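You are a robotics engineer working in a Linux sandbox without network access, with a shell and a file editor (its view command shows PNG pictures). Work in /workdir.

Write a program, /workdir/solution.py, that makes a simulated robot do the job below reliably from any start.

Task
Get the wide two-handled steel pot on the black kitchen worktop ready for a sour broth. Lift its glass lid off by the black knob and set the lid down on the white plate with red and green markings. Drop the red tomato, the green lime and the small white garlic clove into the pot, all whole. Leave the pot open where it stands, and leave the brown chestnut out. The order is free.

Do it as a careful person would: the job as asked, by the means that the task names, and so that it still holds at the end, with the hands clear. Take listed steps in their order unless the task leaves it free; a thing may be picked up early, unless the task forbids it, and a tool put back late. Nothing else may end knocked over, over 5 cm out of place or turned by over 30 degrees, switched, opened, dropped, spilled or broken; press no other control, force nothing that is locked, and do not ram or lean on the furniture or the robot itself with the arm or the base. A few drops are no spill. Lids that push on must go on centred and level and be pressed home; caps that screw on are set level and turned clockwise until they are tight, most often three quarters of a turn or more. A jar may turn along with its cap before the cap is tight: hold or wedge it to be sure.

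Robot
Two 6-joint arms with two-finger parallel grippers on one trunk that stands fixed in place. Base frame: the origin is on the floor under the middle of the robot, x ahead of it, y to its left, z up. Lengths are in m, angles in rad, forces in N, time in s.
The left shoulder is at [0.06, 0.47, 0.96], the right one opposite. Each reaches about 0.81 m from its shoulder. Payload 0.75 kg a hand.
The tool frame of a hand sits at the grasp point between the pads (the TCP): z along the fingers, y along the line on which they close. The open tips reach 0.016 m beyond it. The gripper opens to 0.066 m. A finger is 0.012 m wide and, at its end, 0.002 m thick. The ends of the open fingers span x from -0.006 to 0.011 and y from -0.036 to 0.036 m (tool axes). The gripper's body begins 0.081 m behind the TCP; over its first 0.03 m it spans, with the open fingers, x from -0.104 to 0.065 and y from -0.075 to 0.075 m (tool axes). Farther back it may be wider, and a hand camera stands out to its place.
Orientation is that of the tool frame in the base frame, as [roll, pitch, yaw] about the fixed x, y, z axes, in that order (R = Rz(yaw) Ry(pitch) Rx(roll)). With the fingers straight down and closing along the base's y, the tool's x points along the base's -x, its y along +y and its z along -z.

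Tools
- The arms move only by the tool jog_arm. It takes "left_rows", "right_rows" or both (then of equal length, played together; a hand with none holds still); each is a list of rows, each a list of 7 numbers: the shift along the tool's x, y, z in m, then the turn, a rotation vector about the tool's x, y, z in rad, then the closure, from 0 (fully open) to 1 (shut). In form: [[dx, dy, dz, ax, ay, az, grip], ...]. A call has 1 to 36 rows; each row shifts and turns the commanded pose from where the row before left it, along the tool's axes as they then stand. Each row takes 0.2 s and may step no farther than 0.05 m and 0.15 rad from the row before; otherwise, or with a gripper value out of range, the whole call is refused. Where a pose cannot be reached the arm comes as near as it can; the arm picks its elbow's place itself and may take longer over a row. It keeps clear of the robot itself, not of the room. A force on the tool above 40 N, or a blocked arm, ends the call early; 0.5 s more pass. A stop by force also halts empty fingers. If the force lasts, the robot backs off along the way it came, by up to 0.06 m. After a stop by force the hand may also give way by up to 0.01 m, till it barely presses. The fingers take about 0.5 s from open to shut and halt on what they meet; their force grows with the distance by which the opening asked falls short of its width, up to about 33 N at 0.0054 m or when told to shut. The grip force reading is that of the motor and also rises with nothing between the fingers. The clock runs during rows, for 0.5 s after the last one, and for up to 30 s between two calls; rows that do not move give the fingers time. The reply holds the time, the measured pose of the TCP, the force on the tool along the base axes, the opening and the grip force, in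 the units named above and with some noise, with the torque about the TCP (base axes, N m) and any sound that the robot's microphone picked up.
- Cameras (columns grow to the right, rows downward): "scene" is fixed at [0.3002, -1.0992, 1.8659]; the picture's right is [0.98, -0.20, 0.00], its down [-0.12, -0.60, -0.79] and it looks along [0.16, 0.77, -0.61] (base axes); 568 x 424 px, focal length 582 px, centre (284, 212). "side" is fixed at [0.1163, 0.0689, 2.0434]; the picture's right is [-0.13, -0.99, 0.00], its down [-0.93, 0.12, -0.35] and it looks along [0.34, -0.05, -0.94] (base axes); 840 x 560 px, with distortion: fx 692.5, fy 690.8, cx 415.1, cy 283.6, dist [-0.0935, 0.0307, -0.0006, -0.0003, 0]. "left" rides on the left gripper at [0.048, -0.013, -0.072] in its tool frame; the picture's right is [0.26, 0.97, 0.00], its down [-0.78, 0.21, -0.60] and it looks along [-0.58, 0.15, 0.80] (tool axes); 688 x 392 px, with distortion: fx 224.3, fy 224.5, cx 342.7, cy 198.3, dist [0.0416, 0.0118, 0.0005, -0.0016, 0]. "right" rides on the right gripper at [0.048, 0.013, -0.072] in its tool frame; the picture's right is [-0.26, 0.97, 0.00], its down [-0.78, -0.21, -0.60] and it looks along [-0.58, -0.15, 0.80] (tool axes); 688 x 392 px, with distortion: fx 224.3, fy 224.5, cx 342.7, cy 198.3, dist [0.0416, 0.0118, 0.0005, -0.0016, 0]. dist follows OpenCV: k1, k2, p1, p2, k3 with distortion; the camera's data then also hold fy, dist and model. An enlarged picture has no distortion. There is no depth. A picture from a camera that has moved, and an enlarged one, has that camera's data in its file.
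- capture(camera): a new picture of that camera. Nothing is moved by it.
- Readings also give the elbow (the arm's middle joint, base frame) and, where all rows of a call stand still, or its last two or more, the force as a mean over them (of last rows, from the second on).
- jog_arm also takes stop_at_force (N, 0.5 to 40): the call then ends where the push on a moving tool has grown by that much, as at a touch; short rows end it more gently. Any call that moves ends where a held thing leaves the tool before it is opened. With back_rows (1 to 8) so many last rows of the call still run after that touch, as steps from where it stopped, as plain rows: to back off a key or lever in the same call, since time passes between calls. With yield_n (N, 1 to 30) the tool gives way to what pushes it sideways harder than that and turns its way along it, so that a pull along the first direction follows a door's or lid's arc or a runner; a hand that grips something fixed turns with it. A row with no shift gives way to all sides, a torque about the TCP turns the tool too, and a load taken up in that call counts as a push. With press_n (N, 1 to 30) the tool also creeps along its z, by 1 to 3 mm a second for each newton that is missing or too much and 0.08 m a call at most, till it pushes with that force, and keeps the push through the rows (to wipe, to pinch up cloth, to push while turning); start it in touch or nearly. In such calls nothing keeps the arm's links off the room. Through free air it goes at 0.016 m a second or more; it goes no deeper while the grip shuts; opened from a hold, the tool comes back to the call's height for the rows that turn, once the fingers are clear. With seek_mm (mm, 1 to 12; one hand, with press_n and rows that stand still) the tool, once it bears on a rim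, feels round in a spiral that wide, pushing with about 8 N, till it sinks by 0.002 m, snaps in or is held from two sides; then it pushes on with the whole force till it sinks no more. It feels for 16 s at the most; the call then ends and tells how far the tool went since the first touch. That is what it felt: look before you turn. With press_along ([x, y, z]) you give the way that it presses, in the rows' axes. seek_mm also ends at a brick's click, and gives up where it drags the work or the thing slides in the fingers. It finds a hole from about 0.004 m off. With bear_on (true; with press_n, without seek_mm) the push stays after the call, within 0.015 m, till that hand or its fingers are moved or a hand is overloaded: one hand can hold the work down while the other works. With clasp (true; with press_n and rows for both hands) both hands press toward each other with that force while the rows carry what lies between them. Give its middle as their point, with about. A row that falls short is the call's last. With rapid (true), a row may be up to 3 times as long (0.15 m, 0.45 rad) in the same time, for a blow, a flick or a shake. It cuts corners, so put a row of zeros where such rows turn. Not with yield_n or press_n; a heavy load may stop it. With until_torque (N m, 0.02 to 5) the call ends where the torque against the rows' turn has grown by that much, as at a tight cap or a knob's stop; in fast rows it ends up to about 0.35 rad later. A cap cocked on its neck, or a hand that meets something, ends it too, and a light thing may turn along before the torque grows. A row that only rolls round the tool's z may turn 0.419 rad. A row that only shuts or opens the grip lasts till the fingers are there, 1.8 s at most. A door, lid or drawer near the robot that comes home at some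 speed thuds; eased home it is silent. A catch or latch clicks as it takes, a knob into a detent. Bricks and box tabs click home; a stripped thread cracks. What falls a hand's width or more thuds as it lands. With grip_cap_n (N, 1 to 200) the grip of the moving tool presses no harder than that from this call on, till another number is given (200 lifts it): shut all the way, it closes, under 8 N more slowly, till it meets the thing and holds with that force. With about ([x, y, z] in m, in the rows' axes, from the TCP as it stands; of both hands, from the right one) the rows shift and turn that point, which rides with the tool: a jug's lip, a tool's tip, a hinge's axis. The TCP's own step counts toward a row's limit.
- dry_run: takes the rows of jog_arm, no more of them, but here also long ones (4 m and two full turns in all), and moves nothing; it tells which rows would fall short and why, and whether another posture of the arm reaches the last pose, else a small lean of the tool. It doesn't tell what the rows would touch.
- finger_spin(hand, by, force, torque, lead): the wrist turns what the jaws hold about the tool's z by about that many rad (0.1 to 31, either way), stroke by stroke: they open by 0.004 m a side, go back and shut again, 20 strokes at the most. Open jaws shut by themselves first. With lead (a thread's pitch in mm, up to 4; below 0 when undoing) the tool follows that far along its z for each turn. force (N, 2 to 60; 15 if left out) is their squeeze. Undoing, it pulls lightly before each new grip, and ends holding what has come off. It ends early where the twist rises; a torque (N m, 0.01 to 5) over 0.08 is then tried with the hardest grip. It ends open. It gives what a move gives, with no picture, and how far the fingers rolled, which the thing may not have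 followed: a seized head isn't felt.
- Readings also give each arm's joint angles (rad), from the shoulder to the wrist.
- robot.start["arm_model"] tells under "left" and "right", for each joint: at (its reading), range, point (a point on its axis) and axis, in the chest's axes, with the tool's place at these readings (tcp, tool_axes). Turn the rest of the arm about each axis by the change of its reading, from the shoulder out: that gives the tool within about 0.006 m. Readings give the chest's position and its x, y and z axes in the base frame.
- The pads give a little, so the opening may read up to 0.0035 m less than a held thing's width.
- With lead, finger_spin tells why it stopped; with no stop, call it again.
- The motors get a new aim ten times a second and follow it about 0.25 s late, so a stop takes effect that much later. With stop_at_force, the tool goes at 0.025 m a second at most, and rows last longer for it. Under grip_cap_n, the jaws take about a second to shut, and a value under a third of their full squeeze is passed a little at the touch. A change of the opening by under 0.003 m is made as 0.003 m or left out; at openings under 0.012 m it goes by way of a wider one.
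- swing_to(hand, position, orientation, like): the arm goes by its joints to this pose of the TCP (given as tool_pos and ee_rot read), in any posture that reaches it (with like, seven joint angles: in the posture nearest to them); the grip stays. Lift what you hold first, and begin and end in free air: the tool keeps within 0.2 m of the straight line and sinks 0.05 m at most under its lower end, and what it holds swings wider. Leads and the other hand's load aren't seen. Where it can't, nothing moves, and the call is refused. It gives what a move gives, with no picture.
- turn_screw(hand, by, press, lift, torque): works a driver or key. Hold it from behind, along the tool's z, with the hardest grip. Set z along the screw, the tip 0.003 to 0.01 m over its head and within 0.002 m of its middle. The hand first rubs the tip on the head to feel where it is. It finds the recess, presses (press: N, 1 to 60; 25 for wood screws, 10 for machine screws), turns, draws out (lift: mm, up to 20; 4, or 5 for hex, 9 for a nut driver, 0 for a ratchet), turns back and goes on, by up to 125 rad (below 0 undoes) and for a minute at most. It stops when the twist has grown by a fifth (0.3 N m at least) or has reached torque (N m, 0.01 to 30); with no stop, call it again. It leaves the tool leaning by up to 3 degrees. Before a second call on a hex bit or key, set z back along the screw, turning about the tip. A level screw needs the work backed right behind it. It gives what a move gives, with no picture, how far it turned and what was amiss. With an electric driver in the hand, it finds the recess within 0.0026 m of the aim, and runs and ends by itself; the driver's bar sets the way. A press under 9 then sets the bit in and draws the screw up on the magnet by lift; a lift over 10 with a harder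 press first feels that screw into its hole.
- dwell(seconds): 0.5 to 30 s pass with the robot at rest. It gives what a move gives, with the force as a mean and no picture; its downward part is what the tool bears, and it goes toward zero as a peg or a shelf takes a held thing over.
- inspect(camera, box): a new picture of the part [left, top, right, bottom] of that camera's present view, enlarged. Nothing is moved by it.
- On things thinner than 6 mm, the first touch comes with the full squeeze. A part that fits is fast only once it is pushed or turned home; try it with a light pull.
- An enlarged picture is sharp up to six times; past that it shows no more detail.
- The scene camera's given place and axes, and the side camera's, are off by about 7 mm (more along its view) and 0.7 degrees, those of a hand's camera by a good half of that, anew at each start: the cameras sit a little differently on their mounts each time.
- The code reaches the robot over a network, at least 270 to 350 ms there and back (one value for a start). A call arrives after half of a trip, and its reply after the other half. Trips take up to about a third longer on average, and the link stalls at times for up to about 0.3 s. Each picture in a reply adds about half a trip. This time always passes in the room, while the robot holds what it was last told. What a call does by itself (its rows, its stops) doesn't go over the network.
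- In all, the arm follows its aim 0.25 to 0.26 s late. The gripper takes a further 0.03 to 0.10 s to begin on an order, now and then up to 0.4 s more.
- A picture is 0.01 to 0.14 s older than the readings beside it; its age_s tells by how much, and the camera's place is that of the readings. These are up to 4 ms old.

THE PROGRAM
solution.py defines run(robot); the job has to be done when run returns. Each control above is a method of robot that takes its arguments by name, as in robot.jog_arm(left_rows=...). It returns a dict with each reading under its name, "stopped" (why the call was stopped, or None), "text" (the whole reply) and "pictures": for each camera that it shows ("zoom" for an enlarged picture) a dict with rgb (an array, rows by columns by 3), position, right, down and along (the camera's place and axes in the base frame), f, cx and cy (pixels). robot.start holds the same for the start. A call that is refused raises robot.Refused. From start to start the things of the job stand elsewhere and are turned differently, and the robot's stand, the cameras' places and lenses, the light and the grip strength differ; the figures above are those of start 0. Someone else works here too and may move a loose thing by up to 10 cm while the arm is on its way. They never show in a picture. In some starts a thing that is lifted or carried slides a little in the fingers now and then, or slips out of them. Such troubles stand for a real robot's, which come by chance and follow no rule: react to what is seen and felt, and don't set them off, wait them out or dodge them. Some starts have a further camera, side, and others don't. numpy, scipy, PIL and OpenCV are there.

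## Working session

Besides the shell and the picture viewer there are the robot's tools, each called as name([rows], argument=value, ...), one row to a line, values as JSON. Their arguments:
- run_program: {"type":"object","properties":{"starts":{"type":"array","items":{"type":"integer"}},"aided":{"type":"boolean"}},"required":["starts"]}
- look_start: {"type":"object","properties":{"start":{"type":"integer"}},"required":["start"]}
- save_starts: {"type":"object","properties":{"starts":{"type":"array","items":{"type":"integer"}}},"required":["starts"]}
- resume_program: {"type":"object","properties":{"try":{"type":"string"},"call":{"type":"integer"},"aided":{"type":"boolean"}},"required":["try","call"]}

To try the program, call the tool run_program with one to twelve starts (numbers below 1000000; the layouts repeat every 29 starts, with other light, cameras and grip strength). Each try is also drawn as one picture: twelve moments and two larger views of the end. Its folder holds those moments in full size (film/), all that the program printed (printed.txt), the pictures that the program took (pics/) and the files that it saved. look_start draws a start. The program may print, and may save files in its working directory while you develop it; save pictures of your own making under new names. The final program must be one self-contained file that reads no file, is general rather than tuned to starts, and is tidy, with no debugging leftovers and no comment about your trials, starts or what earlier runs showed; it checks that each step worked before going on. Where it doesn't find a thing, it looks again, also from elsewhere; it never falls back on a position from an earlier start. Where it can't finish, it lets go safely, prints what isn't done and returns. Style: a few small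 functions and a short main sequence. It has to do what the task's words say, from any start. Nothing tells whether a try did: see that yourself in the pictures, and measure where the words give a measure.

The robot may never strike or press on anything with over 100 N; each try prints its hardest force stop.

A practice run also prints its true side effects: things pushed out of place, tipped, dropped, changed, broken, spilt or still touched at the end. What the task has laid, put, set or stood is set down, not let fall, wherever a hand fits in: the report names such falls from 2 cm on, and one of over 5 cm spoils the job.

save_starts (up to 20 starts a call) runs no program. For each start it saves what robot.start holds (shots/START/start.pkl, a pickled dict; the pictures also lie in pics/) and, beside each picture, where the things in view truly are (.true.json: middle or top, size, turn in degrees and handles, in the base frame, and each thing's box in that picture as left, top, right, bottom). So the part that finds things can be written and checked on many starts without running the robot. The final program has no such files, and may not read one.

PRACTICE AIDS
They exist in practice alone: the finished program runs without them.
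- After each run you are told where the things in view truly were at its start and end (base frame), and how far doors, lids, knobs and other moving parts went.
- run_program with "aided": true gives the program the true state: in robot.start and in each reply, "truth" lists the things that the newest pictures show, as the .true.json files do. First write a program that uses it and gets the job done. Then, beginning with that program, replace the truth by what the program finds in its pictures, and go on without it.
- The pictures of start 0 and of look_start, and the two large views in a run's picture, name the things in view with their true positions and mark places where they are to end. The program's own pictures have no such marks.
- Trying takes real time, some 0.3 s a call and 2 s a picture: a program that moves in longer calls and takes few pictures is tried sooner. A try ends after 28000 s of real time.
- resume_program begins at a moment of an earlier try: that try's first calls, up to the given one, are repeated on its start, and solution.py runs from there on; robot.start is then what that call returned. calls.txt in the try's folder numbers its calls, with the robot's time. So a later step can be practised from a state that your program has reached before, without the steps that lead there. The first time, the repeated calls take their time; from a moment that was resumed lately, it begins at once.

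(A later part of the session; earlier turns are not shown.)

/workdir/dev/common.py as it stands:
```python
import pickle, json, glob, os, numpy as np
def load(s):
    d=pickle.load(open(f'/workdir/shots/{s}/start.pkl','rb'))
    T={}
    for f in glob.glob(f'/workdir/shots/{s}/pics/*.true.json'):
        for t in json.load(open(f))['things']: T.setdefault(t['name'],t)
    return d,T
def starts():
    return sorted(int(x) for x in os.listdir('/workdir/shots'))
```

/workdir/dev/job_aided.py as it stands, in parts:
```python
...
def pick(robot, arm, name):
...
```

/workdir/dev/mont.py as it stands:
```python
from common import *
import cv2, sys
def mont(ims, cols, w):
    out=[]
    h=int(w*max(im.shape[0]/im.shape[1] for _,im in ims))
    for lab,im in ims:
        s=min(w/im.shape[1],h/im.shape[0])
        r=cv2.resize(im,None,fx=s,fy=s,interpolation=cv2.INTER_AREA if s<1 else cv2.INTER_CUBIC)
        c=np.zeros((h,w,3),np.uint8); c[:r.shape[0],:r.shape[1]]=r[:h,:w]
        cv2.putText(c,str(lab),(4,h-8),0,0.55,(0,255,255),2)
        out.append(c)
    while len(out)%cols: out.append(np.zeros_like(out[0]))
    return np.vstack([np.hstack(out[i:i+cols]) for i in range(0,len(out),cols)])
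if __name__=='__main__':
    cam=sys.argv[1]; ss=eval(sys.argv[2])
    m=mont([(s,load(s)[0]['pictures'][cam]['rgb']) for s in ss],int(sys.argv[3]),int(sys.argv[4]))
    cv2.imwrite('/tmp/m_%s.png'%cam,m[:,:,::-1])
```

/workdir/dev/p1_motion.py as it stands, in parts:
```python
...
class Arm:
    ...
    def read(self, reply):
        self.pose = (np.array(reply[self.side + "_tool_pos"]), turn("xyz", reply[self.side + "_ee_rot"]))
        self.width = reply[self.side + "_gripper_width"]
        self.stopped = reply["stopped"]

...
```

```bash
cd /workdir/dev; cat > p0_head.py <<'E'
"""Lay the pot's lid on the plate, then drop the tomato, the lime and the garlic into the pot."""
import itertools
from collections import namedtuple

import cv2
import numpy as np
from scipy.spatial.transform import Rotation

UP, LEVEL = np.array([0.0, 0.0, 1.0]), np.array([1.0, 1.0, 0.0])
norm = np.linalg.norm

# The worktop and the sizes of the things, in metres.
TOP, FRONT = 0.92, 0.48
POT_RADIUS, POT_RIM = 0.095, TOP + 0.085
HANDLE_END, HANDLE_HALF, HANDLE_Z = 0.136, 0.033, TOP + 0.070
LID_RADIUS, KNOB_RADIUS = 0.097, 0.022
KNOB_ON_POT, KNOB_ON_PLATE = TOP + 0.132, TOP + 0.069
PLATE_RADIUS, PLATE_RIM = 0.1025, TOP + 0.022
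RADIUS = {"tomato": 0.029, "lime": 0.029, "garlic": 0.009, "chestnut": 0.014}
HEIGHT = {"tomato": TOP + 0.023, "lime": TOP + 0.023, "garlic": TOP + 0.007, "chestnut": TOP + 0.009,
          "pot": POT_RIM, "plate": PLATE_RIM}
FOODS = ("tomato", "lime", "garlic")

# Where a thing is (the middle of a food or of the lid's knob, the centre of a rim) and how well it was seen.
Thing = namedtuple("Thing", "place yaw score", defaults=(0.0, 0.0))


def turn(axes, angles):
    return Rotation.from_euler(axes, angles).as_matrix()


def unit(vectors):
    return vectors / norm(vectors, axis=-1, keepdims=True)


def lattice(*spans, step):
    """Points that fill a box, given by its (from, to) along each axis."""
    lines = [np.linspace(a, b, int(np.ceil((b - a) / step - 1e-6)) + 1) for a, b in spans]
    return np.stack(np.meshgrid(*lines), -1).reshape(-1, len(spans))
E
cat > p2_view.py <<'E'


# ---------------------------------------------------------------- seeing

def lathe(*profile, stretch=1.0):
    """Points on a round body, from the (radius, height) pairs of its profile in mm."""
    a = np.linspace(0, 2 * np.pi, 40, endpoint=False)
    return np.vstack([np.c_[stretch * r * np.cos(a), r * np.sin(a), 0 * a + z] for r, z in profile]) / 1000


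OVAL = [(np.cos(a), np.sin(a)) for a in np.linspace(-1.4, 1.4, 9)]
KNOB = [(lathe((7, -9), (22, -4), (20, 5)), "dark", 1)]
# The convex parts of each thing, with the shade in which they stand out and their weight.
PARTS = {
    "tomato": [(lathe((12, -23), (22, -17), (29, -1), (25.5, 14), (8, 22)), "red", 1)],
    "lime": [(lathe(*np.multiply(OVAL, (23.5, 23)), stretch=1.23), "green", 1)],
    "garlic": [(lathe((4, -7), (9, -2), (8, 5), (2, 15)), "white", 1)],
    "chestnut": [(lathe(*np.multiply(OVAL, (13, 9))), "red", 1)],
    "plate": [(lathe((102, 0)), "white", 1)],
    "lid": KNOB + [(lathe((97, -47)), "white", 1)],
    "knob": KNOB + [(lathe((7, -26), (7, -9)), "dark", 0.5)],
    "pot": [(lathe((96, 0)), "white", 1), (lathe((88, 0)), "dark", 1)],
}


class View:
    """A picture with its camera; shift corrects the camera's given place."""

    def __init__(self, picture, shift=0.0):
        self.origin = np.array(picture["position"]) + shift
        self.axes = np.array([picture["right"], picture["down"], picture["along"]])
        self.focal = np.array([picture["f"], picture.get("fy", picture["f"])])
        self.centre = np.array([picture["cx"], picture["cy"]])
        self.dist = picture.get("dist", np.zeros(5))
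        r, g, b = cv2.split(cv2.GaussianBlur(picture["rgb"].astype(np.float32), (0, 0), 0.7))
        white = np.log(np.minimum(np.minimum(r, g), b) + 15)
        self.shades = {"red": (r - np.maximum(g, b)) / 80, "green": (g - (r + b) / 2) / 40,
                       "white": white, "dark": -white}

    def pixels(self, points):
        x, y, z = np.moveaxis((points - self.origin) @ self.axes.T, -1, 0)
        x, y = np.clip([x, y] / np.maximum(z, 1e-3), -3, 3)
        (k1, k2, p1, p2, _), r2 = self.dist, x * x + y * y
        gain = 1 + k1 * r2 + k2 * r2 * r2 + 2 * (p1 * y + p2 * x)
        return np.stack([x * gain + p2 * r2, y * gain + p1 * r2], -1) * self.focal + self.centre

    def outline(self, body, place, count=36):
        """Points spread along the outline of a convex body at that place, and the way out at each."""
        rays = unit(place + body - self.origin)
        flat = rays @ np.linalg.svd([place - self.origin])[2][1:].T
        hull = cv2.convexHull((1000 * flat).astype(np.float32), returnPoints=False).ravel()
        hull = np.r_[hull, hull[0]]
        run = np.r_[0, np.cumsum(norm(np.diff(flat[hull], axis=0), axis=1))]
        points = np.array([np.interp(np.arange(count) * run[-1] / count, run, c) for c in body[hull].T]).T
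        out = unit(np.cross(np.roll(points, -1, 0) - np.roll(points, 1, 0), place + points - self.origin))
        return points, out * np.sign(np.sum(out * (points - points.mean(0))))

    def contrast(self, shade, points, out, places, blur):
        """At each place and point, how much more of the shade lies just inside than outside, from -1 to 1."""
        reach = max(blur, 1.2 * norm(places.mean(0) - self.origin) / self.focal[0])
        inner, outer = (cv2.remap(self.shades[shade], self.pixels(places[:, None] + points + s * out).astype(np.float32),
                                  None, cv2.INTER_LINEAR, borderValue=np.nan) for s in (-reach, reach))
        step = np.nan_to_num(inner - outer)
        return step / (abs(step) + 0.5)

    def best(self, name, places, yaws, blur):
        """The place and turn at which the thing's outline fits the picture best."""
        found = []
        for yaw in yaws:
            score = 0
            for body, shade, weight in PARTS[name]:
                steps = self.contrast(shade, *self.outline(body @ turn("z", -yaw), places.mean(0)), places, blur)
                score += weight * (steps.mean(1) - 0.5 * steps.std(1))
            score /= sum(weight for _, _, weight in PARTS[name])
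            found.append(Thing(places[score.argmax()], yaw, score.max()))
        return max(found, key=lambda thing: thing.score)

    def fit(self, name, place, span, step):
        """The thing's best fit within span (x, y, z) of that place, found in ever finer steps."""
        span = np.array(span)
        yaws = np.radians(range(0, 180, 15)) if name == "lime" else [0.0]
        while True:
            thing = self.best(name, place + lattice(*zip(-span, span), step=step), yaws if step < 0.005 else [0.0], 0.8 * step)
            if step < 0.0006:
                return thing
            place, span, step = thing.place, np.minimum(span, 1.5 * step), step / 2
E
cat > t_vis.py <<'E'
from common import *
import time,sys
exec(open('p0_head.py').read()+open('p2_view.py').read())
NAMES = dict(tomato='tomato', lime='lime', garlic='garlic clove', plate='breakfast plate', lid='steel pot lid')
STEP=dict(tomato=.008,lime=.008,garlic=.004,plate=.008,lid=.005,chestnut=.005)
def cands(v,n):
    z=HEIGHT.get(n,KNOB_ON_POT)
    return [v.fit(n,np.array([0.645,y,z]),(0.155,0.075,0),STEP[n]) for y in np.arange(-0.6,0.61,0.15)]
if __name__=='__main__':
  for n in sys.argv[1].split(','):
    for cam in ('scene','side'):
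        R=[];t0=time.time()
        for s in starts():
            d,T=load(s); v=View(d['pictures'][cam]); P=np.array(T[NAMES[n]]['centre'])
            C=cands(v,n); near=[c for c in C if norm((c.place-P)[:2])<0.04]; far=[c for c in C if norm((c.place-P)[:2])>0.07]
            b=max(near,key=lambda c:c.score) if near else Thing(P,0,0); f=max(far,key=lambda c:c.score)
            R.append((s,b.score,f.score,*(1000*(b.place-P)[:2]),*f.place[:2],(np.degrees(b.yaw)-T[NAMES[n]]['yaw']+90)%180-90))
        R=np.array(R)
        print(n,cam,'true',np.percentile(R[:,1],[0,5,20,50,100]).round(2),'false',np.percentile(R[:,2],[50,80,95,100]).round(2),'err mean',R[:,3:5].mean(0).round(1),'sd',R[:,3:5].std(0).round(1),'max',abs(R[:,3:5]).max().round(),'%.2fs'%((time.time()-t0)/len(R)), 'yaw',np.percentile(abs(R[:,7]),[50,90]).round())
        print('   low true',[(int(r[0]),round(float(r[1]),2)) for r in R[np.argsort(R[:,1])[:6]]])
        print('   high false',[(int(r[0]),round(float(r[2]),2),r[5:7].round(2).tolist()) for r in R[np.argsort(-R[:,2])[:5]]])
E
(python t_vis.py tomato,lime,plate > /tmp/o1 2>&1 &  python t_vis.py garlic,lid > /tmp/o2 2>&1; wait; cat /tmp/o1 /tmp/o2)
```

```text
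tomato scene true [0.34 0.37 0.55 0.58 0.66] false [0.09 0.12 0.14 0.18] err mean [ 1.2 -2.5] sd [10.7 10.1] max 27.0 0.29s yaw [35. 78.]
   low true [(3, 0.34), (47, 0.35), (35, 0.36), (23, 0.37), (51, 0.42), (0, 0.44)]
   high false [(57, 0.18, [0.63, -0.23]), (46, 0.16, [0.68, -0.42]), (39, 0.15, [0.55, -0.41]), (14, 0.14, [0.65, -0.45]), (55, 0.13, [0.49, -0.21])]
tomato side true [0.39 0.51 0.55 0.57 0.65] false [0.06 0.07 0.09 0.11] err mean [-1.3  0.8] sd [6.1 5.7] max 18.0 0.23s yaw [35. 78.]
   low true [(56, 0.39), (3, 0.44), (15, 0.5), (33, 0.51), (29, 0.51), (44, 0.51)]
   high false [(0, 0.11, [0.51, -0.37]), (19, 0.1, [0.52, -0.24]), (24, 0.09, [0.5, -0.15]), (43, 0.09, [0.47, 0.52]), (31, 0.09, [0.51, -0.33])]
lime scene true [0.48 0.53 0.58 0.63 0.71] false [0.1  0.12 0.14 0.18] err mean [-0.2 -1.9] sd [10.2 10.7] max 32.0 1.18s yaw [ 6. 18.]
   low true [(3, 0.48), (23, 0.51), (6, 0.52), (35, 0.53), (0, 0.53), (47, 0.53)]
   high false [(38, 0.18, [0.55, -0.37]), (27, 0.16, [0.54, -0.32]), (4, 0.16, [0.54, -0.48]), (57, 0.14, [0.54, -0.22]), (46, 0.14, [0.63, -0.47])]
lime side true [0.39 0.45 0.53 0.57 0.65] false [0.08 0.1  0.12 0.13] err mean [-1.6 -0. ] sd [6.5 6. ] max 19.0 1.15s yaw [ 5. 15.]
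   low true [(37, 0.39), (23, 0.43), (10, 0.44), (51, 0.45), (3, 0.47), (38, 0.5)]
   high false [(0, 0.13, [0.54, -0.42]), (18, 0.12, [0.69, -0.3]), (57, 0.12, [0.52, -0.31]), (15, 0.12, [0.66, -0.36]), (55, 0.12, [0.54, -0.46])]
plate scene true [0.   0.11 0.17 0.3  0.61] false [0.31 0.37 0.47 0.53] err mean [-1.  -0.2] sd [10.8 13.8] max 39.0 0.16s yaw [88. 90.]
   low true [(14, 0.0), (37, 0.0), (36, 0.0), (49, 0.11), (2, 0.12), (27, 0.14)]
   high false [(41, 0.53, [0.63, -0.1]), (36, 0.51, [0.68, -0.19]), (40, 0.49, [0.66, -0.21]), (43, 0.47, [0.65, -0.2]), (44, 0.46, [0.72, -0.07])]
plate side true [0.19 0.19 0.25 0.32 0.54] false [0.36 0.41 0.45 0.49] err mean [-1.5  0.1] sd [6.3 6.4] max 20.0 0.23s yaw [88. 90.]
   low true [(31, 0.19), (6, 0.19), (27, 0.19), (11, 0.19), (47, 0.2), (53, 0.21)]
   high false [(57, 0.49, [0.65, -0.03]), (32, 0.45, [0.62, -0.19]), (26, 0.45, [0.71, -0.16]), (59, 0.45, [0.62, -0.14]), (43, 0.45, [0.68, -0.18])]
garlic scene true [0.   0.6  0.7  0.73 0.77] false [0.45 0.51 0.54 0.57] err mean [ 0.4 -1.1] sd [10.1 10.6] max 34.0 0.62s yaw [49. 86.]
   low true [(35, 0.0), (0, 0.19), (3, 0.56), (23, 0.6), (55, 0.64), (28, 0.64)]
   high false [(51, 0.57, [0.55, 0.05]), (3, 0.56, [0.56, 0.21]), (47, 0.55, [0.74, 0.11]), (35, 0.54, [0.55, 0.08]), (41, 0.53, [0.49, -0.08])]
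garlic side true [0.   0.54 0.59 0.66 0.73] false [0.43 0.47 0.52 0.57] err mean [-1.1  0.7] sd [6.6 6.3] max 20.0 0.57s yaw [49. 86.]
   low true [(9, 0.0), (29, 0.38), (15, 0.53), (2, 0.54), (44, 0.56), (46, 0.57)]
   high false [(53, 0.57, [0.61, 0.25]), (43, 0.56, [0.63, 0.67]), (29, 0.52, [0.71, -0.16]), (33, 0.52, [0.53, 0.04]), (21, 0.51, [0.59, 0.21])]
lid scene true [0.09 0.13 0.2  0.32 0.52] false [0.17 0.25 0.31 0.35] err mean [ 1.2 -2.7] sd [12.  12.7] max 31.0 0.73s yaw [88. 90.]
   low true [(54, 0.09), (9, 0.12), (31, 0.13), (19, 0.13), (14, 0.14), (52, 0.14)]
   high false [(3, 0.35, [0.62, -0.48]), (47, 0.33, [0.61, -0.32]), (26, 0.31, [0.64, -0.35]), (44, 0.31, [0.6, -0.35]), (23, 0.29, [0.6, -0.33])]
lid side true [0.26 0.29 0.31 0.37 0.51] false [0.16 0.24 0.28 0.31] err mean [-0.6 -0.4] sd [6.5 5.3] max 20.0 0.69s yaw [88. 90.]
   low true [(0, 0.26), (36, 0.28), (25, 0.28), (12, 0.29), (48, 0.3), (8, 0.3)]
   high false [(52, 0.31, [0.6, -0.27]), (13, 0.29, [0.57, -0.3]), (18, 0.28, [0.6, -0.27]), (23, 0.28, [0.6, -0.29]), (45, 0.27, [0.6, -0.27])]
```

```bash
cd /workdir/dev; cat > t_crop.py <<'E'
from t_vis import *
from mont import mont
def crop(v,rgb,P,half,n=300):
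    c=v.pixels(P); r=half*v.focal[0]/((P-v.origin)@v.axes[2]); k=n/(2*r)
    M=np.array([[k,0,n/2-k*c[0]],[0,k,n/2-k*c[1]]])
    return cv2.warpAffine(rgb,M,(n,n),flags=cv2.INTER_CUBIC),M
def draw(im,M,v,n,t,col=(0,255,0)):
    for body,_,_ in PARTS[n]:
        p,_=v.outline(body@turn('z',-t.yaw),t.place)
        for x in v.pixels(t.place+p)@M[:,:2].T+M[:,2]: cv2.circle(im,(int(round(x[0])),int(round(x[1]))),1,col,-1)
if __name__=='__main__':
  ims=[]
  for a in sys.argv[1:]:
    n,cam,ss=a.split(':')
    for s in map(int,ss.split(',')):
        d,T=load(s); v=View(d['pictures'][cam]); P=np.array(T[NAMES[n]]['centre']); P[2]=HEIGHT.get(n,KNOB_ON_POT)
        t=v.fit(n,P,(0.03,0.03,0),STEP[n]); im,M=crop(v,d['pictures'][cam]['rgb'],P-[0,0,0.04*(n=='lid')],0.16 if n in('lid','plate') else 0.06,380); draw(im,M,v,n,t); ims.append(('%s %d %.2f'%(cam,s,t.score),im))
  cv2.imwrite('/tmp/a.png',mont(ims,5,380)[:,:,::-1])
E
python t_crop.py lid:scene:54,9,31,19,14 lid:side:0,36,25,12,48 plate:scene:14,37,36,49,2 plate:side:31,6,27,11,47 garlic:scene:35,0,3 garlic:side:9,29
```

```text
(no output)
```

View /tmp/a.png

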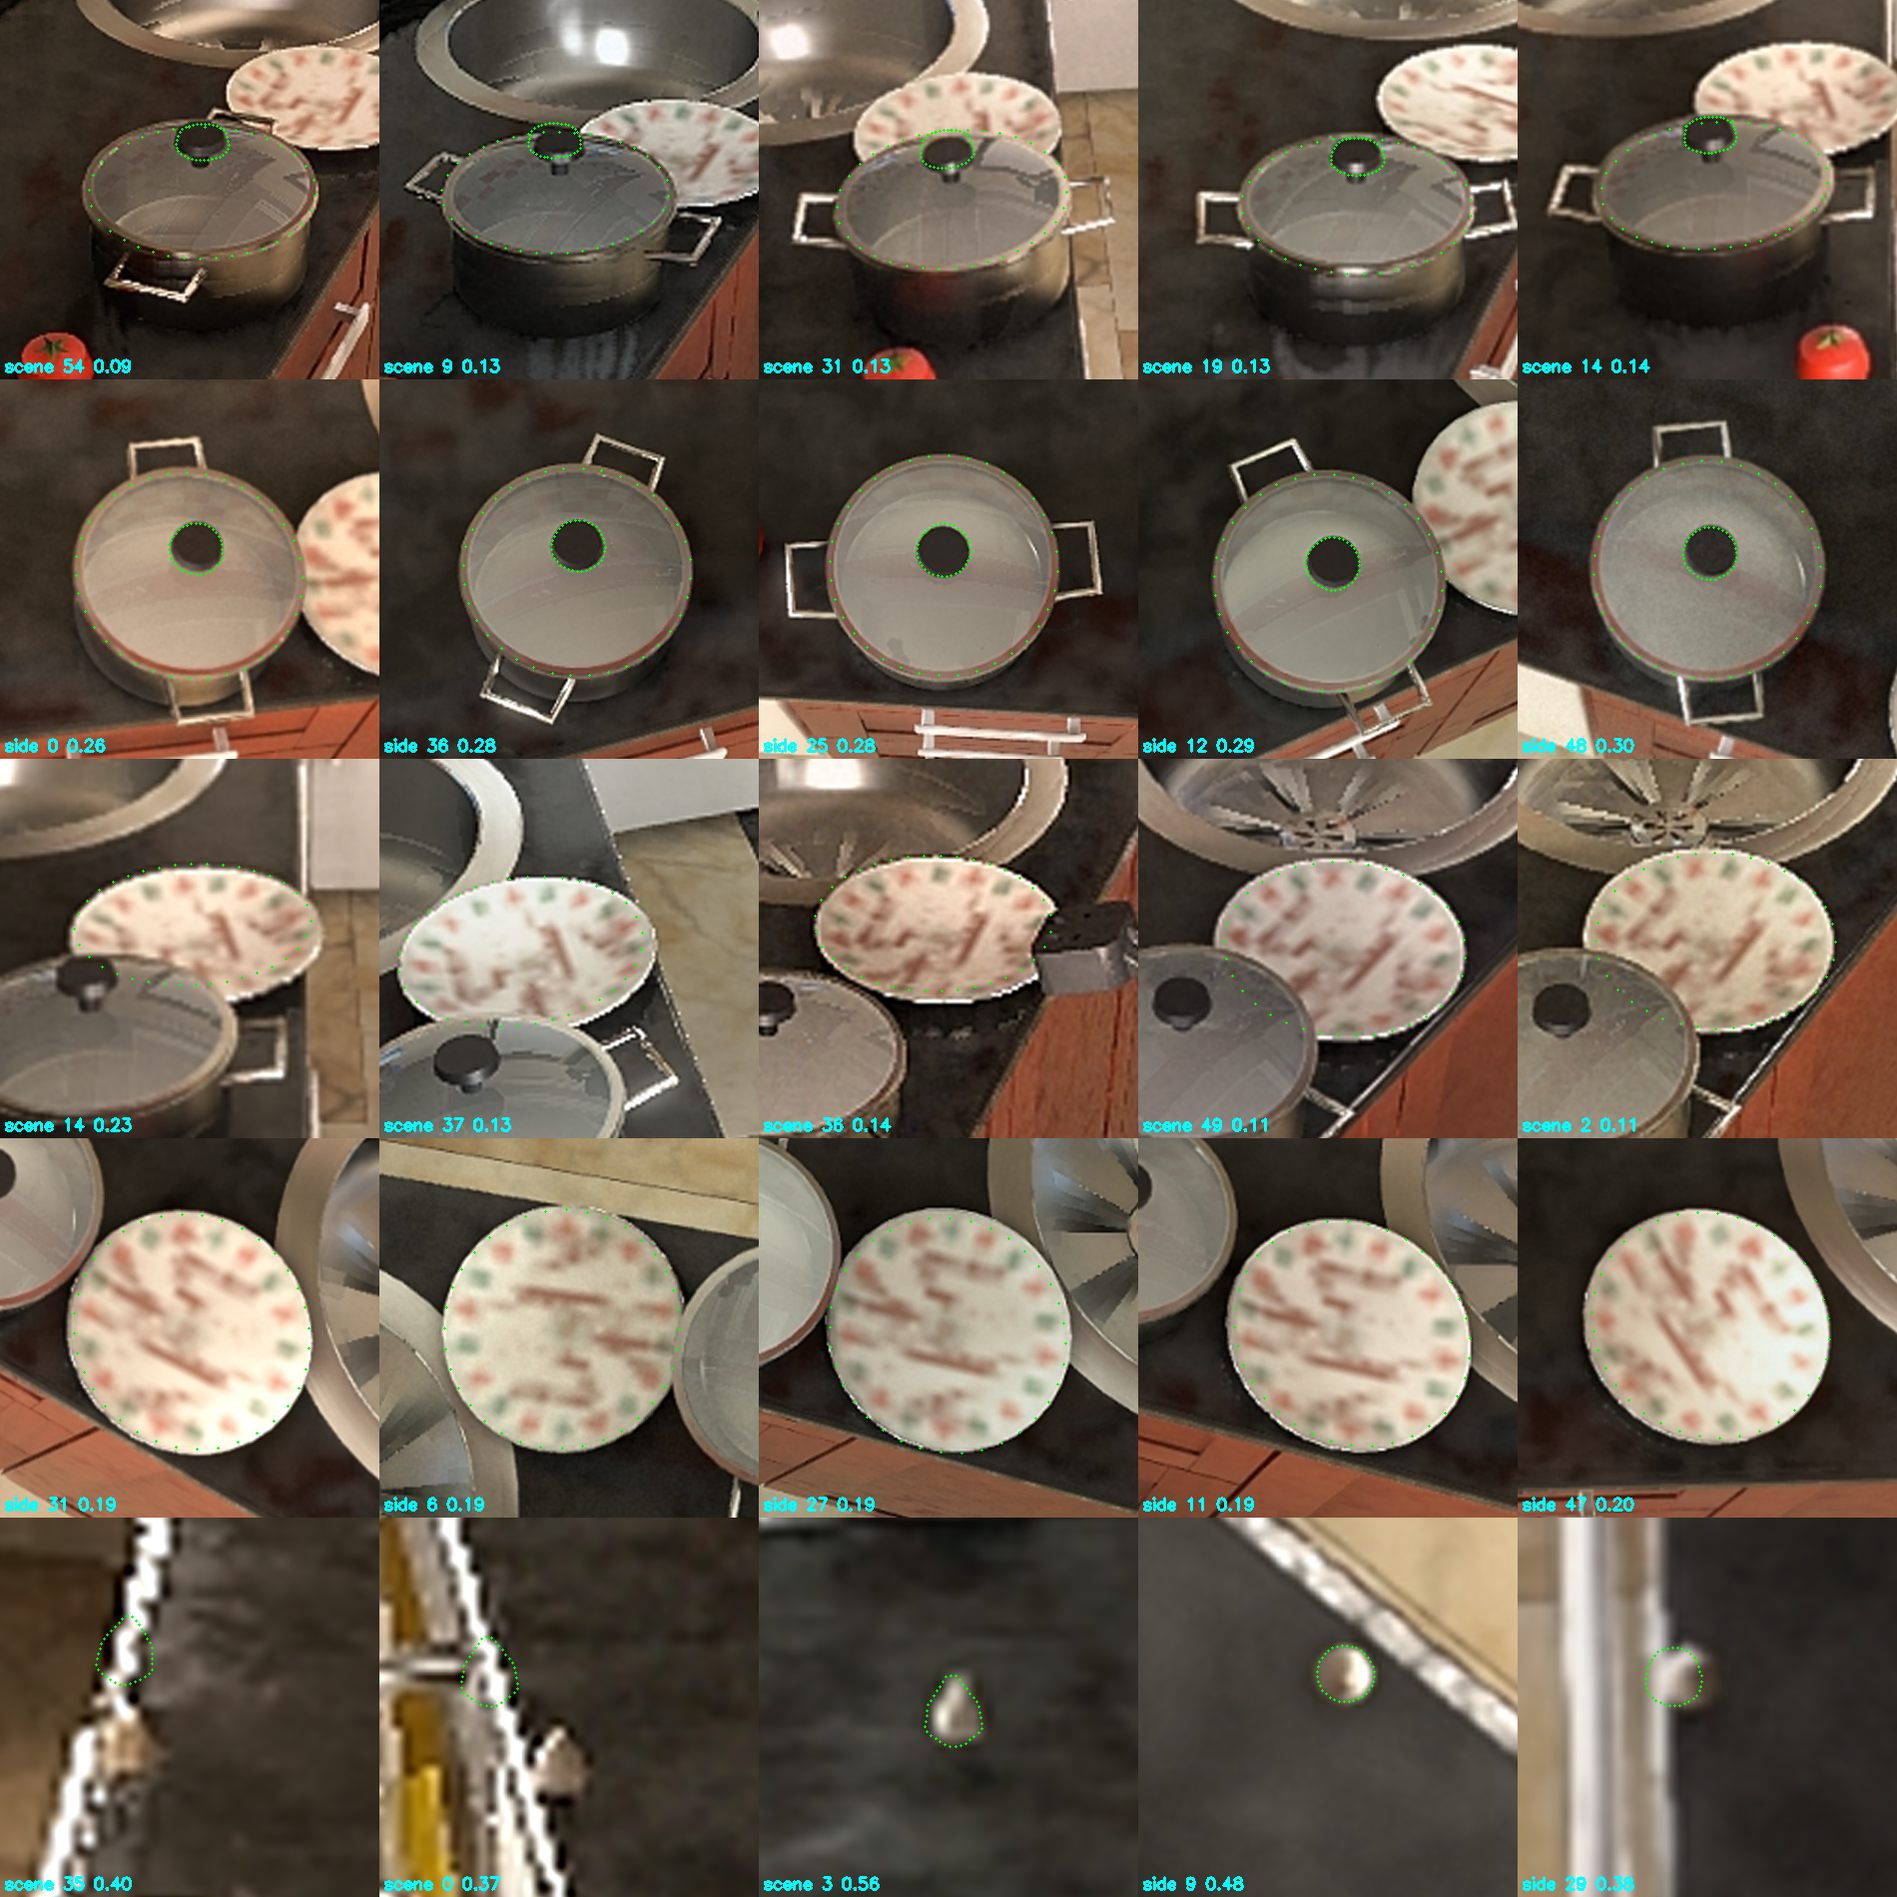

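```bash
cd /workdir/dev; python - <<'E'
s=open('p2_view.py').read()
a=s.index('OVAL ='); b=s.index('class View')
s=s[:a]+'''OVAL = [(np.cos(a), np.sin(a)) for a in np.linspace(-1.4, 1.4, 9)]
CAP, CLOVE = lathe((7, -9), (22, -4), (20, 5)), lathe((4, -7), (9, -2), (8, 5), (2, 15))
# The convex parts of each thing: the shade in which each stands out and the width of its edge.
PARTS = {
    "tomato": [(lathe((12, -23), (22, -17), (29, -1), (25.5, 14), (8, 22)), "red", 0)],
    "lime": [(lathe(*np.multiply(OVAL, (23.5, 23)), stretch=1.23), "green", 0)],
    "garlic": [(CLOVE, "white", 0), (CLOVE, "white", 0.008)],
    "chestnut": [(lathe(*np.multiply(OVAL, (13, 9))), "red", 0.002)],
    "plate": [(lathe((102, 0)), "light", 0.005), (lathe((62, -12)), "marked", 0.02)],
    "lid": [(CAP, "dark", 0.003), (lathe((95, -47)), "light", 0.007)],
    "knob": [(CAP, "dark", 0), (lathe((7, -26), (7, -9)), "dark", 0)],
    "pot": [(lathe((96, 0)), "light", 0.003), (lathe((88, 0)), "dark", 0.003)],
}


'''+s[b:]
a=s.index('        white = np.log'); b=s.index('    def pixels')
s=s[:a]+'''        least, most = (np.log(pick([r, g, b], axis=0) + 15) for pick in (np.min, np.max))
        red, green, tint = (r - np.maximum(g, b)) / 80, (g - (r + b) / 2) / 40, (r - g) / 20
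        # Each shade as it is measured inside and outside of an outline.
        self.shades = {"red": (red, red), "green": (green, green), "white": (least, most),
                       "light": (least, least), "dark": (-most, -most), "marked": (tint, tint)}

'''+s[b:]
a=s.index('    def contrast'); b=s.index('    def fit')
s=s[:a]+'''    def contrast(self, shade, points, out, places, blur):
        """At each place, how much more of the shade lies just inside the points than outside, up to 1."""
        reach = max(blur, 1.2 * norm(places.mean(0) - self.origin) / self.focal[0])
        inner, outer = (cv2.remap(image, self.pixels(places[:, None] + points + s * out).astype(np.float32),
                                  None, cv2.INTER_LINEAR, borderValue=np.nan)
                        for image, s in zip(self.shades[shade], (-reach, reach)))
        step = np.nan_to_num(inner - outer)
        step /= abs(step) + 0.5
        return step.std(1) if shade == "marked" else step.mean(1) - PEN * step.std(1)

    def best(self, name, places, yaws, blur):
        """The place and turn at which the thing's outline fits the picture best."""
        found = []
        for yaw in yaws:
            scores = [self.contrast(shade, *self.outline(body @ turn("z", -yaw), places.mean(0)), places, max(blur, edge))
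                      for body, shade, edge in PARTS[name]]
            score = (np.mean(scores, axis=0) + np.min(scores, axis=0)) / 2
            found.append(Thing(places[score.argmax()], yaw, score.max()))
        return max(found, key=lambda thing: thing.score)

'''+s[b:]
s+='\nPEN=0.5\n'
open('p2_view.py','w').write(s)
E
(python t_vis.py plate,lid > /tmp/o1 2>&1 &  python t_vis.py garlic > /tmp/o2 2>&1; wait; cat /tmp/o1 /tmp/o2)
```

```text
plate scene true [0.   0.26 0.34 0.48 0.6 ] false [0.22 0.26 0.29 0.32] err mean [ 0.2 -0.4] sd [11.9 13.3] max 34.0 0.43s yaw [88. 90.]
   low true [(14, 0.0), (27, 0.23), (31, 0.25), (12, 0.26), (52, 0.27), (56, 0.28)]
   high false [(40, 0.32, [0.66, -0.22]), (0, 0.32, [0.61, -0.1]), (51, 0.31, [0.64, -0.18]), (43, 0.29, [0.64, -0.19]), (34, 0.28, [0.62, -0.05])]
plate side true [0.43 0.48 0.54 0.57 0.65] false [0.28 0.33 0.35 0.38] err mean [-1.6  0.2] sd [6.1 6. ] max 18.0 0.47s yaw [88. 90.]
   low true [(35, 0.43), (58, 0.45), (41, 0.47), (14, 0.48), (6, 0.49), (2, 0.5)]
   high false [(50, 0.38, [0.59, -0.14]), (5, 0.37, [0.64, -0.1]), (43, 0.36, [0.67, -0.18]), (13, 0.35, [0.65, -0.08]), (54, 0.35, [0.6, 0.05])]
lid scene true [0.   0.1  0.2  0.34 0.63] false [0.11 0.14 0.16 0.2 ] err mean [ 0.9 -1.1] sd [10.9 12.2] max 32.0 0.70s yaw [88. 90.]
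   low true [(12, 0.0), (31, 0.06), (42, 0.09), (14, 0.1), (9, 0.1), (52, 0.11)]
   high false [(44, 0.2, [0.59, -0.35]), (3, 0.17, [0.62, -0.48]), (24, 0.17, [0.65, -0.35]), (23, 0.16, [0.59, -0.33]), (55, 0.16, [0.61, -0.44])]
lid side true [0.28 0.38 0.45 0.56 0.67] false [0.13 0.17 0.2  0.21] err mean [-1.1 -0.4] sd [6.  5.3] max 17.0 0.75s yaw [88. 90.]
   low true [(35, 0.28), (6, 0.36), (2, 0.38), (56, 0.38), (0, 0.39), (20, 0.41)]
   high false [(23, 0.21, [0.6, -0.29]), (52, 0.21, [0.6, -0.27]), (13, 0.2, [0.57, -0.29]), (45, 0.2, [0.6, -0.27]), (39, 0.2, [0.6, -0.37])]
garlic scene true [0.   0.53 0.65 0.69 0.74] false [0.34 0.45 0.49 0.53] err mean [ 0.5 -0.5] sd [10.1  9.7] max 30.0 1.10s yaw [49. 86.]
   low true [(0, 0.0), (35, 0.0), (3, 0.51), (47, 0.53), (6, 0.55), (23, 0.57)]
   high false [(41, 0.53, [0.49, -0.07]), (3, 0.52, [0.53, 0.59]), (23, 0.49, [0.78, 0.56]), (50, 0.49, [0.73, -0.22]), (51, 0.48, [0.6, 0.62])]
garlic side true [0.27 0.3  0.5  0.61 0.69] false [0.26 0.37 0.47 0.56] err mean [-1.4  0.8] sd [6.7 6.3] max 20.0 1.03s yaw [49. 86.]
   low true [(29, 0.27), (6, 0.28), (58, 0.29), (9, 0.31), (15, 0.37), (35, 0.39)]
   high false [(43, 0.56, [0.75, 0.67]), (22, 0.48, [0.71, 0.65]), (3, 0.47, [0.79, 0.35]), (29, 0.47, [0.71, -0.16]), (51, 0.46, [0.59, 0.66])]
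```

```bash
cd /workdir/dev; cat > t_var.py <<'E'
import t_vis
from t_vis import *
# collect candidate features, to compare ways of scoring
def feats(v,n,P):
    out={}
    def steps(body,shade,edge):
        pts,o=v.outline(body,P); reach=max(edge,1.2*norm(P-v.origin)/v.focal[0])
        i,u=(cv2.remap(im,v.pixels(P[None,None]+pts+s*o).astype('f4'),None,cv2.INTER_LINEAR,borderValue=np.nan) for im,s in zip(v.shades[shade],(-reach,reach)))
        return np.nan_to_num(i-u)[0]
    return steps
def evaluate(n,cam,ss,label):
    R=[]
    for s in ss:
        d,T=load(s); v=View(d['pictures'][cam]); P=np.array(T[NAMES[n]]['centre'])
        C=cands(v,n); near=[c for c in C if norm((c.place-P)[:2])<0.045]; far=[c for c in C if norm((c.place-P)[:2])>0.07]
        b=max(near,key=lambda c:c.score) if near else Thing(P,0,0); f=max(far,key=lambda c:c.score)
        R.append((s,b.score,f.score))
    R=np.array(R)
    print(label,cam,'true',np.percentile(R[:,1],[0,3,10,20,50]).round(2),'false',np.percentile(R[:,2],[50,80,95,100]).round(2),'lost',R[R[:,1]<R[:,2]+0.03,0].astype(int),flush=True)
def contrast(self, shade, points, out, places, blur):
    shade,mode=shade.split(':') if ':' in shade else (shade,'0.5')
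    reach = max(blur, 1.2 * norm(places.mean(0) - self.origin) / self.focal[0])
    inner, outer = (cv2.remap(image, self.pixels(places[:, None] + points + s * out).astype(np.float32), None, cv2.INTER_LINEAR, borderValue=np.nan) for image, s in zip(self.shades[shade], (-reach, reach)))
    step = np.nan_to_num(inner - outer); step /= abs(step) + 0.5
    if shade=='marked': return step.std(1)*float(mode)
    if mode=='abs': return abs(step).mean(1)
    if mode=='abs5': return abs(step).mean(1)-0.5*abs(step).std(1)
    if mode=='pos': return np.maximum(step,0).mean(1)
    return step.mean(1)-float(mode)*step.std(1)
View.contrast=contrast
if __name__=='__main__':
  if sys.argv[1]=='lid':
    for k in ('dark:0','dark:0.5'):
      for r in ('light:0','light:abs','light:abs5','light:pos'):
        for ke,re in ((0.003,0.007),(0.006,0.007)):
            PARTS['lid']=[(CAP,k,ke),(lathe((95,-47)),r,re)]
            evaluate('lid','scene',starts(),(k,r,ke,re))
  else:
    for r in ('light:0','light:pos','light:0.5'):
      for m in ((62,.02,1),(62,.02,1.5),(76,.008,1.5),(45,.02,1.5)):
            PARTS['plate']=[(lathe((102,0)),r,0.005),(lathe((m[0],-8)),'marked:%f'%m[2],m[1])]
            evaluate('plate','scene',starts(),(r,m))
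E
export OMP_NUM_THREADS=1 OPENBLAS_NUM_THREADS=1; (timeout 570 python t_var.py lid > /tmp/o1 2>&1 &  timeout 570 python t_var.py plate > /tmp/o2 2>&1; wait; cat /tmp/o1 /tmp/o2)
```

```text
('dark:0', 'light:0', 0.003, 0.007) scene true [0.2  0.26 0.3  0.37 0.47] false [0.18 0.22 0.24 0.26] lost [12]
('dark:0', 'light:0', 0.006, 0.007) scene true [0.24 0.29 0.35 0.39 0.5 ] false [0.2  0.23 0.26 0.27] lost [12]
('dark:0', 'light:abs', 0.003, 0.007) scene true [0.39 0.39 0.42 0.44 0.51] false [0.3  0.33 0.37 0.42] lost []
('dark:0', 'light:abs', 0.006, 0.007) scene true [0.41 0.43 0.48 0.5  0.54] false [0.34 0.37 0.4  0.43] lost [19]
('dark:0', 'light:abs5', 0.003, 0.007) scene true [0.35 0.36 0.38 0.4  0.47] false [0.24 0.27 0.31 0.35] lost []
('dark:0', 'light:abs5', 0.006, 0.007) scene true [0.35 0.37 0.42 0.45 0.5 ] false [0.26 0.3  0.33 0.36] lost [19]
('dark:0', 'light:pos', 0.003, 0.007) scene true [0.33 0.33 0.38 0.4  0.49] false [0.22 0.25 0.27 0.31] lost []
('dark:0', 'light:pos', 0.006, 0.007) scene true [0.35 0.36 0.4  0.44 0.52] false [0.24 0.27 0.3  0.32] lost []
('dark:0.5', 'light:0', 0.003, 0.007) scene true [0.18 0.22 0.25 0.31 0.44] false [0.15 0.17 0.22 0.23] lost [12]
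('dark:0.5', 'light:0', 0.006, 0.007) scene true [0.22 0.25 0.29 0.37 0.47] false [0.16 0.19 0.23 0.25] lost []
('dark:0.5', 'light:abs', 0.003, 0.007) scene true [0.28 0.3  0.32 0.36 0.48] false [0.25 0.28 0.32 0.38] lost [19 42 54]
('dark:0.5', 'light:abs', 0.006, 0.007) scene true [0.33 0.39 0.45 0.45 0.53] false [0.3  0.34 0.35 0.37] lost [19]
('light:0', (62, 0.02, 1)) scene true [0.36 0.38 0.41 0.44 0.51] false [0.27 0.3  0.33 0.36] lost []
('light:0', (62, 0.02, 1.5)) scene true [0.42 0.44 0.47 0.5  0.6 ] false [0.34 0.37 0.41 0.46] lost []
('light:0', (76, 0.008, 1.5)) scene true [0.41 0.42 0.46 0.49 0.59] false [0.32 0.36 0.39 0.44] lost []
('light:0', (45, 0.02, 1.5)) scene true [0.   0.42 0.43 0.46 0.54] false [0.32 0.35 0.37 0.4 ] lost [14]
('light:pos', (62, 0.02, 1)) scene true [0.38 0.4  0.42 0.45 0.51] false [0.29 0.31 0.34 0.36] lost []
('light:pos', (62, 0.02, 1.5)) scene true [0.44 0.46 0.49 0.51 0.6 ] false [0.36 0.39 0.42 0.46] lost []
('light:pos', (76, 0.008, 1.5)) scene true [0.43 0.44 0.48 0.5  0.59] false [0.34 0.37 0.4  0.44] lost []
('light:pos', (45, 0.02, 1.5)) scene true [0.42 0.44 0.46 0.48 0.55] false [0.35 0.37 0.4  0.41] lost []
('light:0.5', (62, 0.02, 1)) scene true [0.24 0.25 0.29 0.34 0.48] false [0.22 0.26 0.28 0.32] lost [27 51]
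('light:0.5', (62, 0.02, 1.5)) scene true [0.3  0.3  0.35 0.4  0.55] false [0.28 0.32 0.37 0.42] lost [27 51]
('light:0.5', (76, 0.008, 1.5)) scene true [0.28 0.3  0.33 0.39 0.54] false [0.26 0.3  0.36 0.42] lost [ 6 27 51]
('light:0.5', (45, 0.02, 1.5)) scene true [0.   0.29 0.32 0.35 0.49] false [0.26 0.31 0.35 0.39] lost [14 27 36 51]
```

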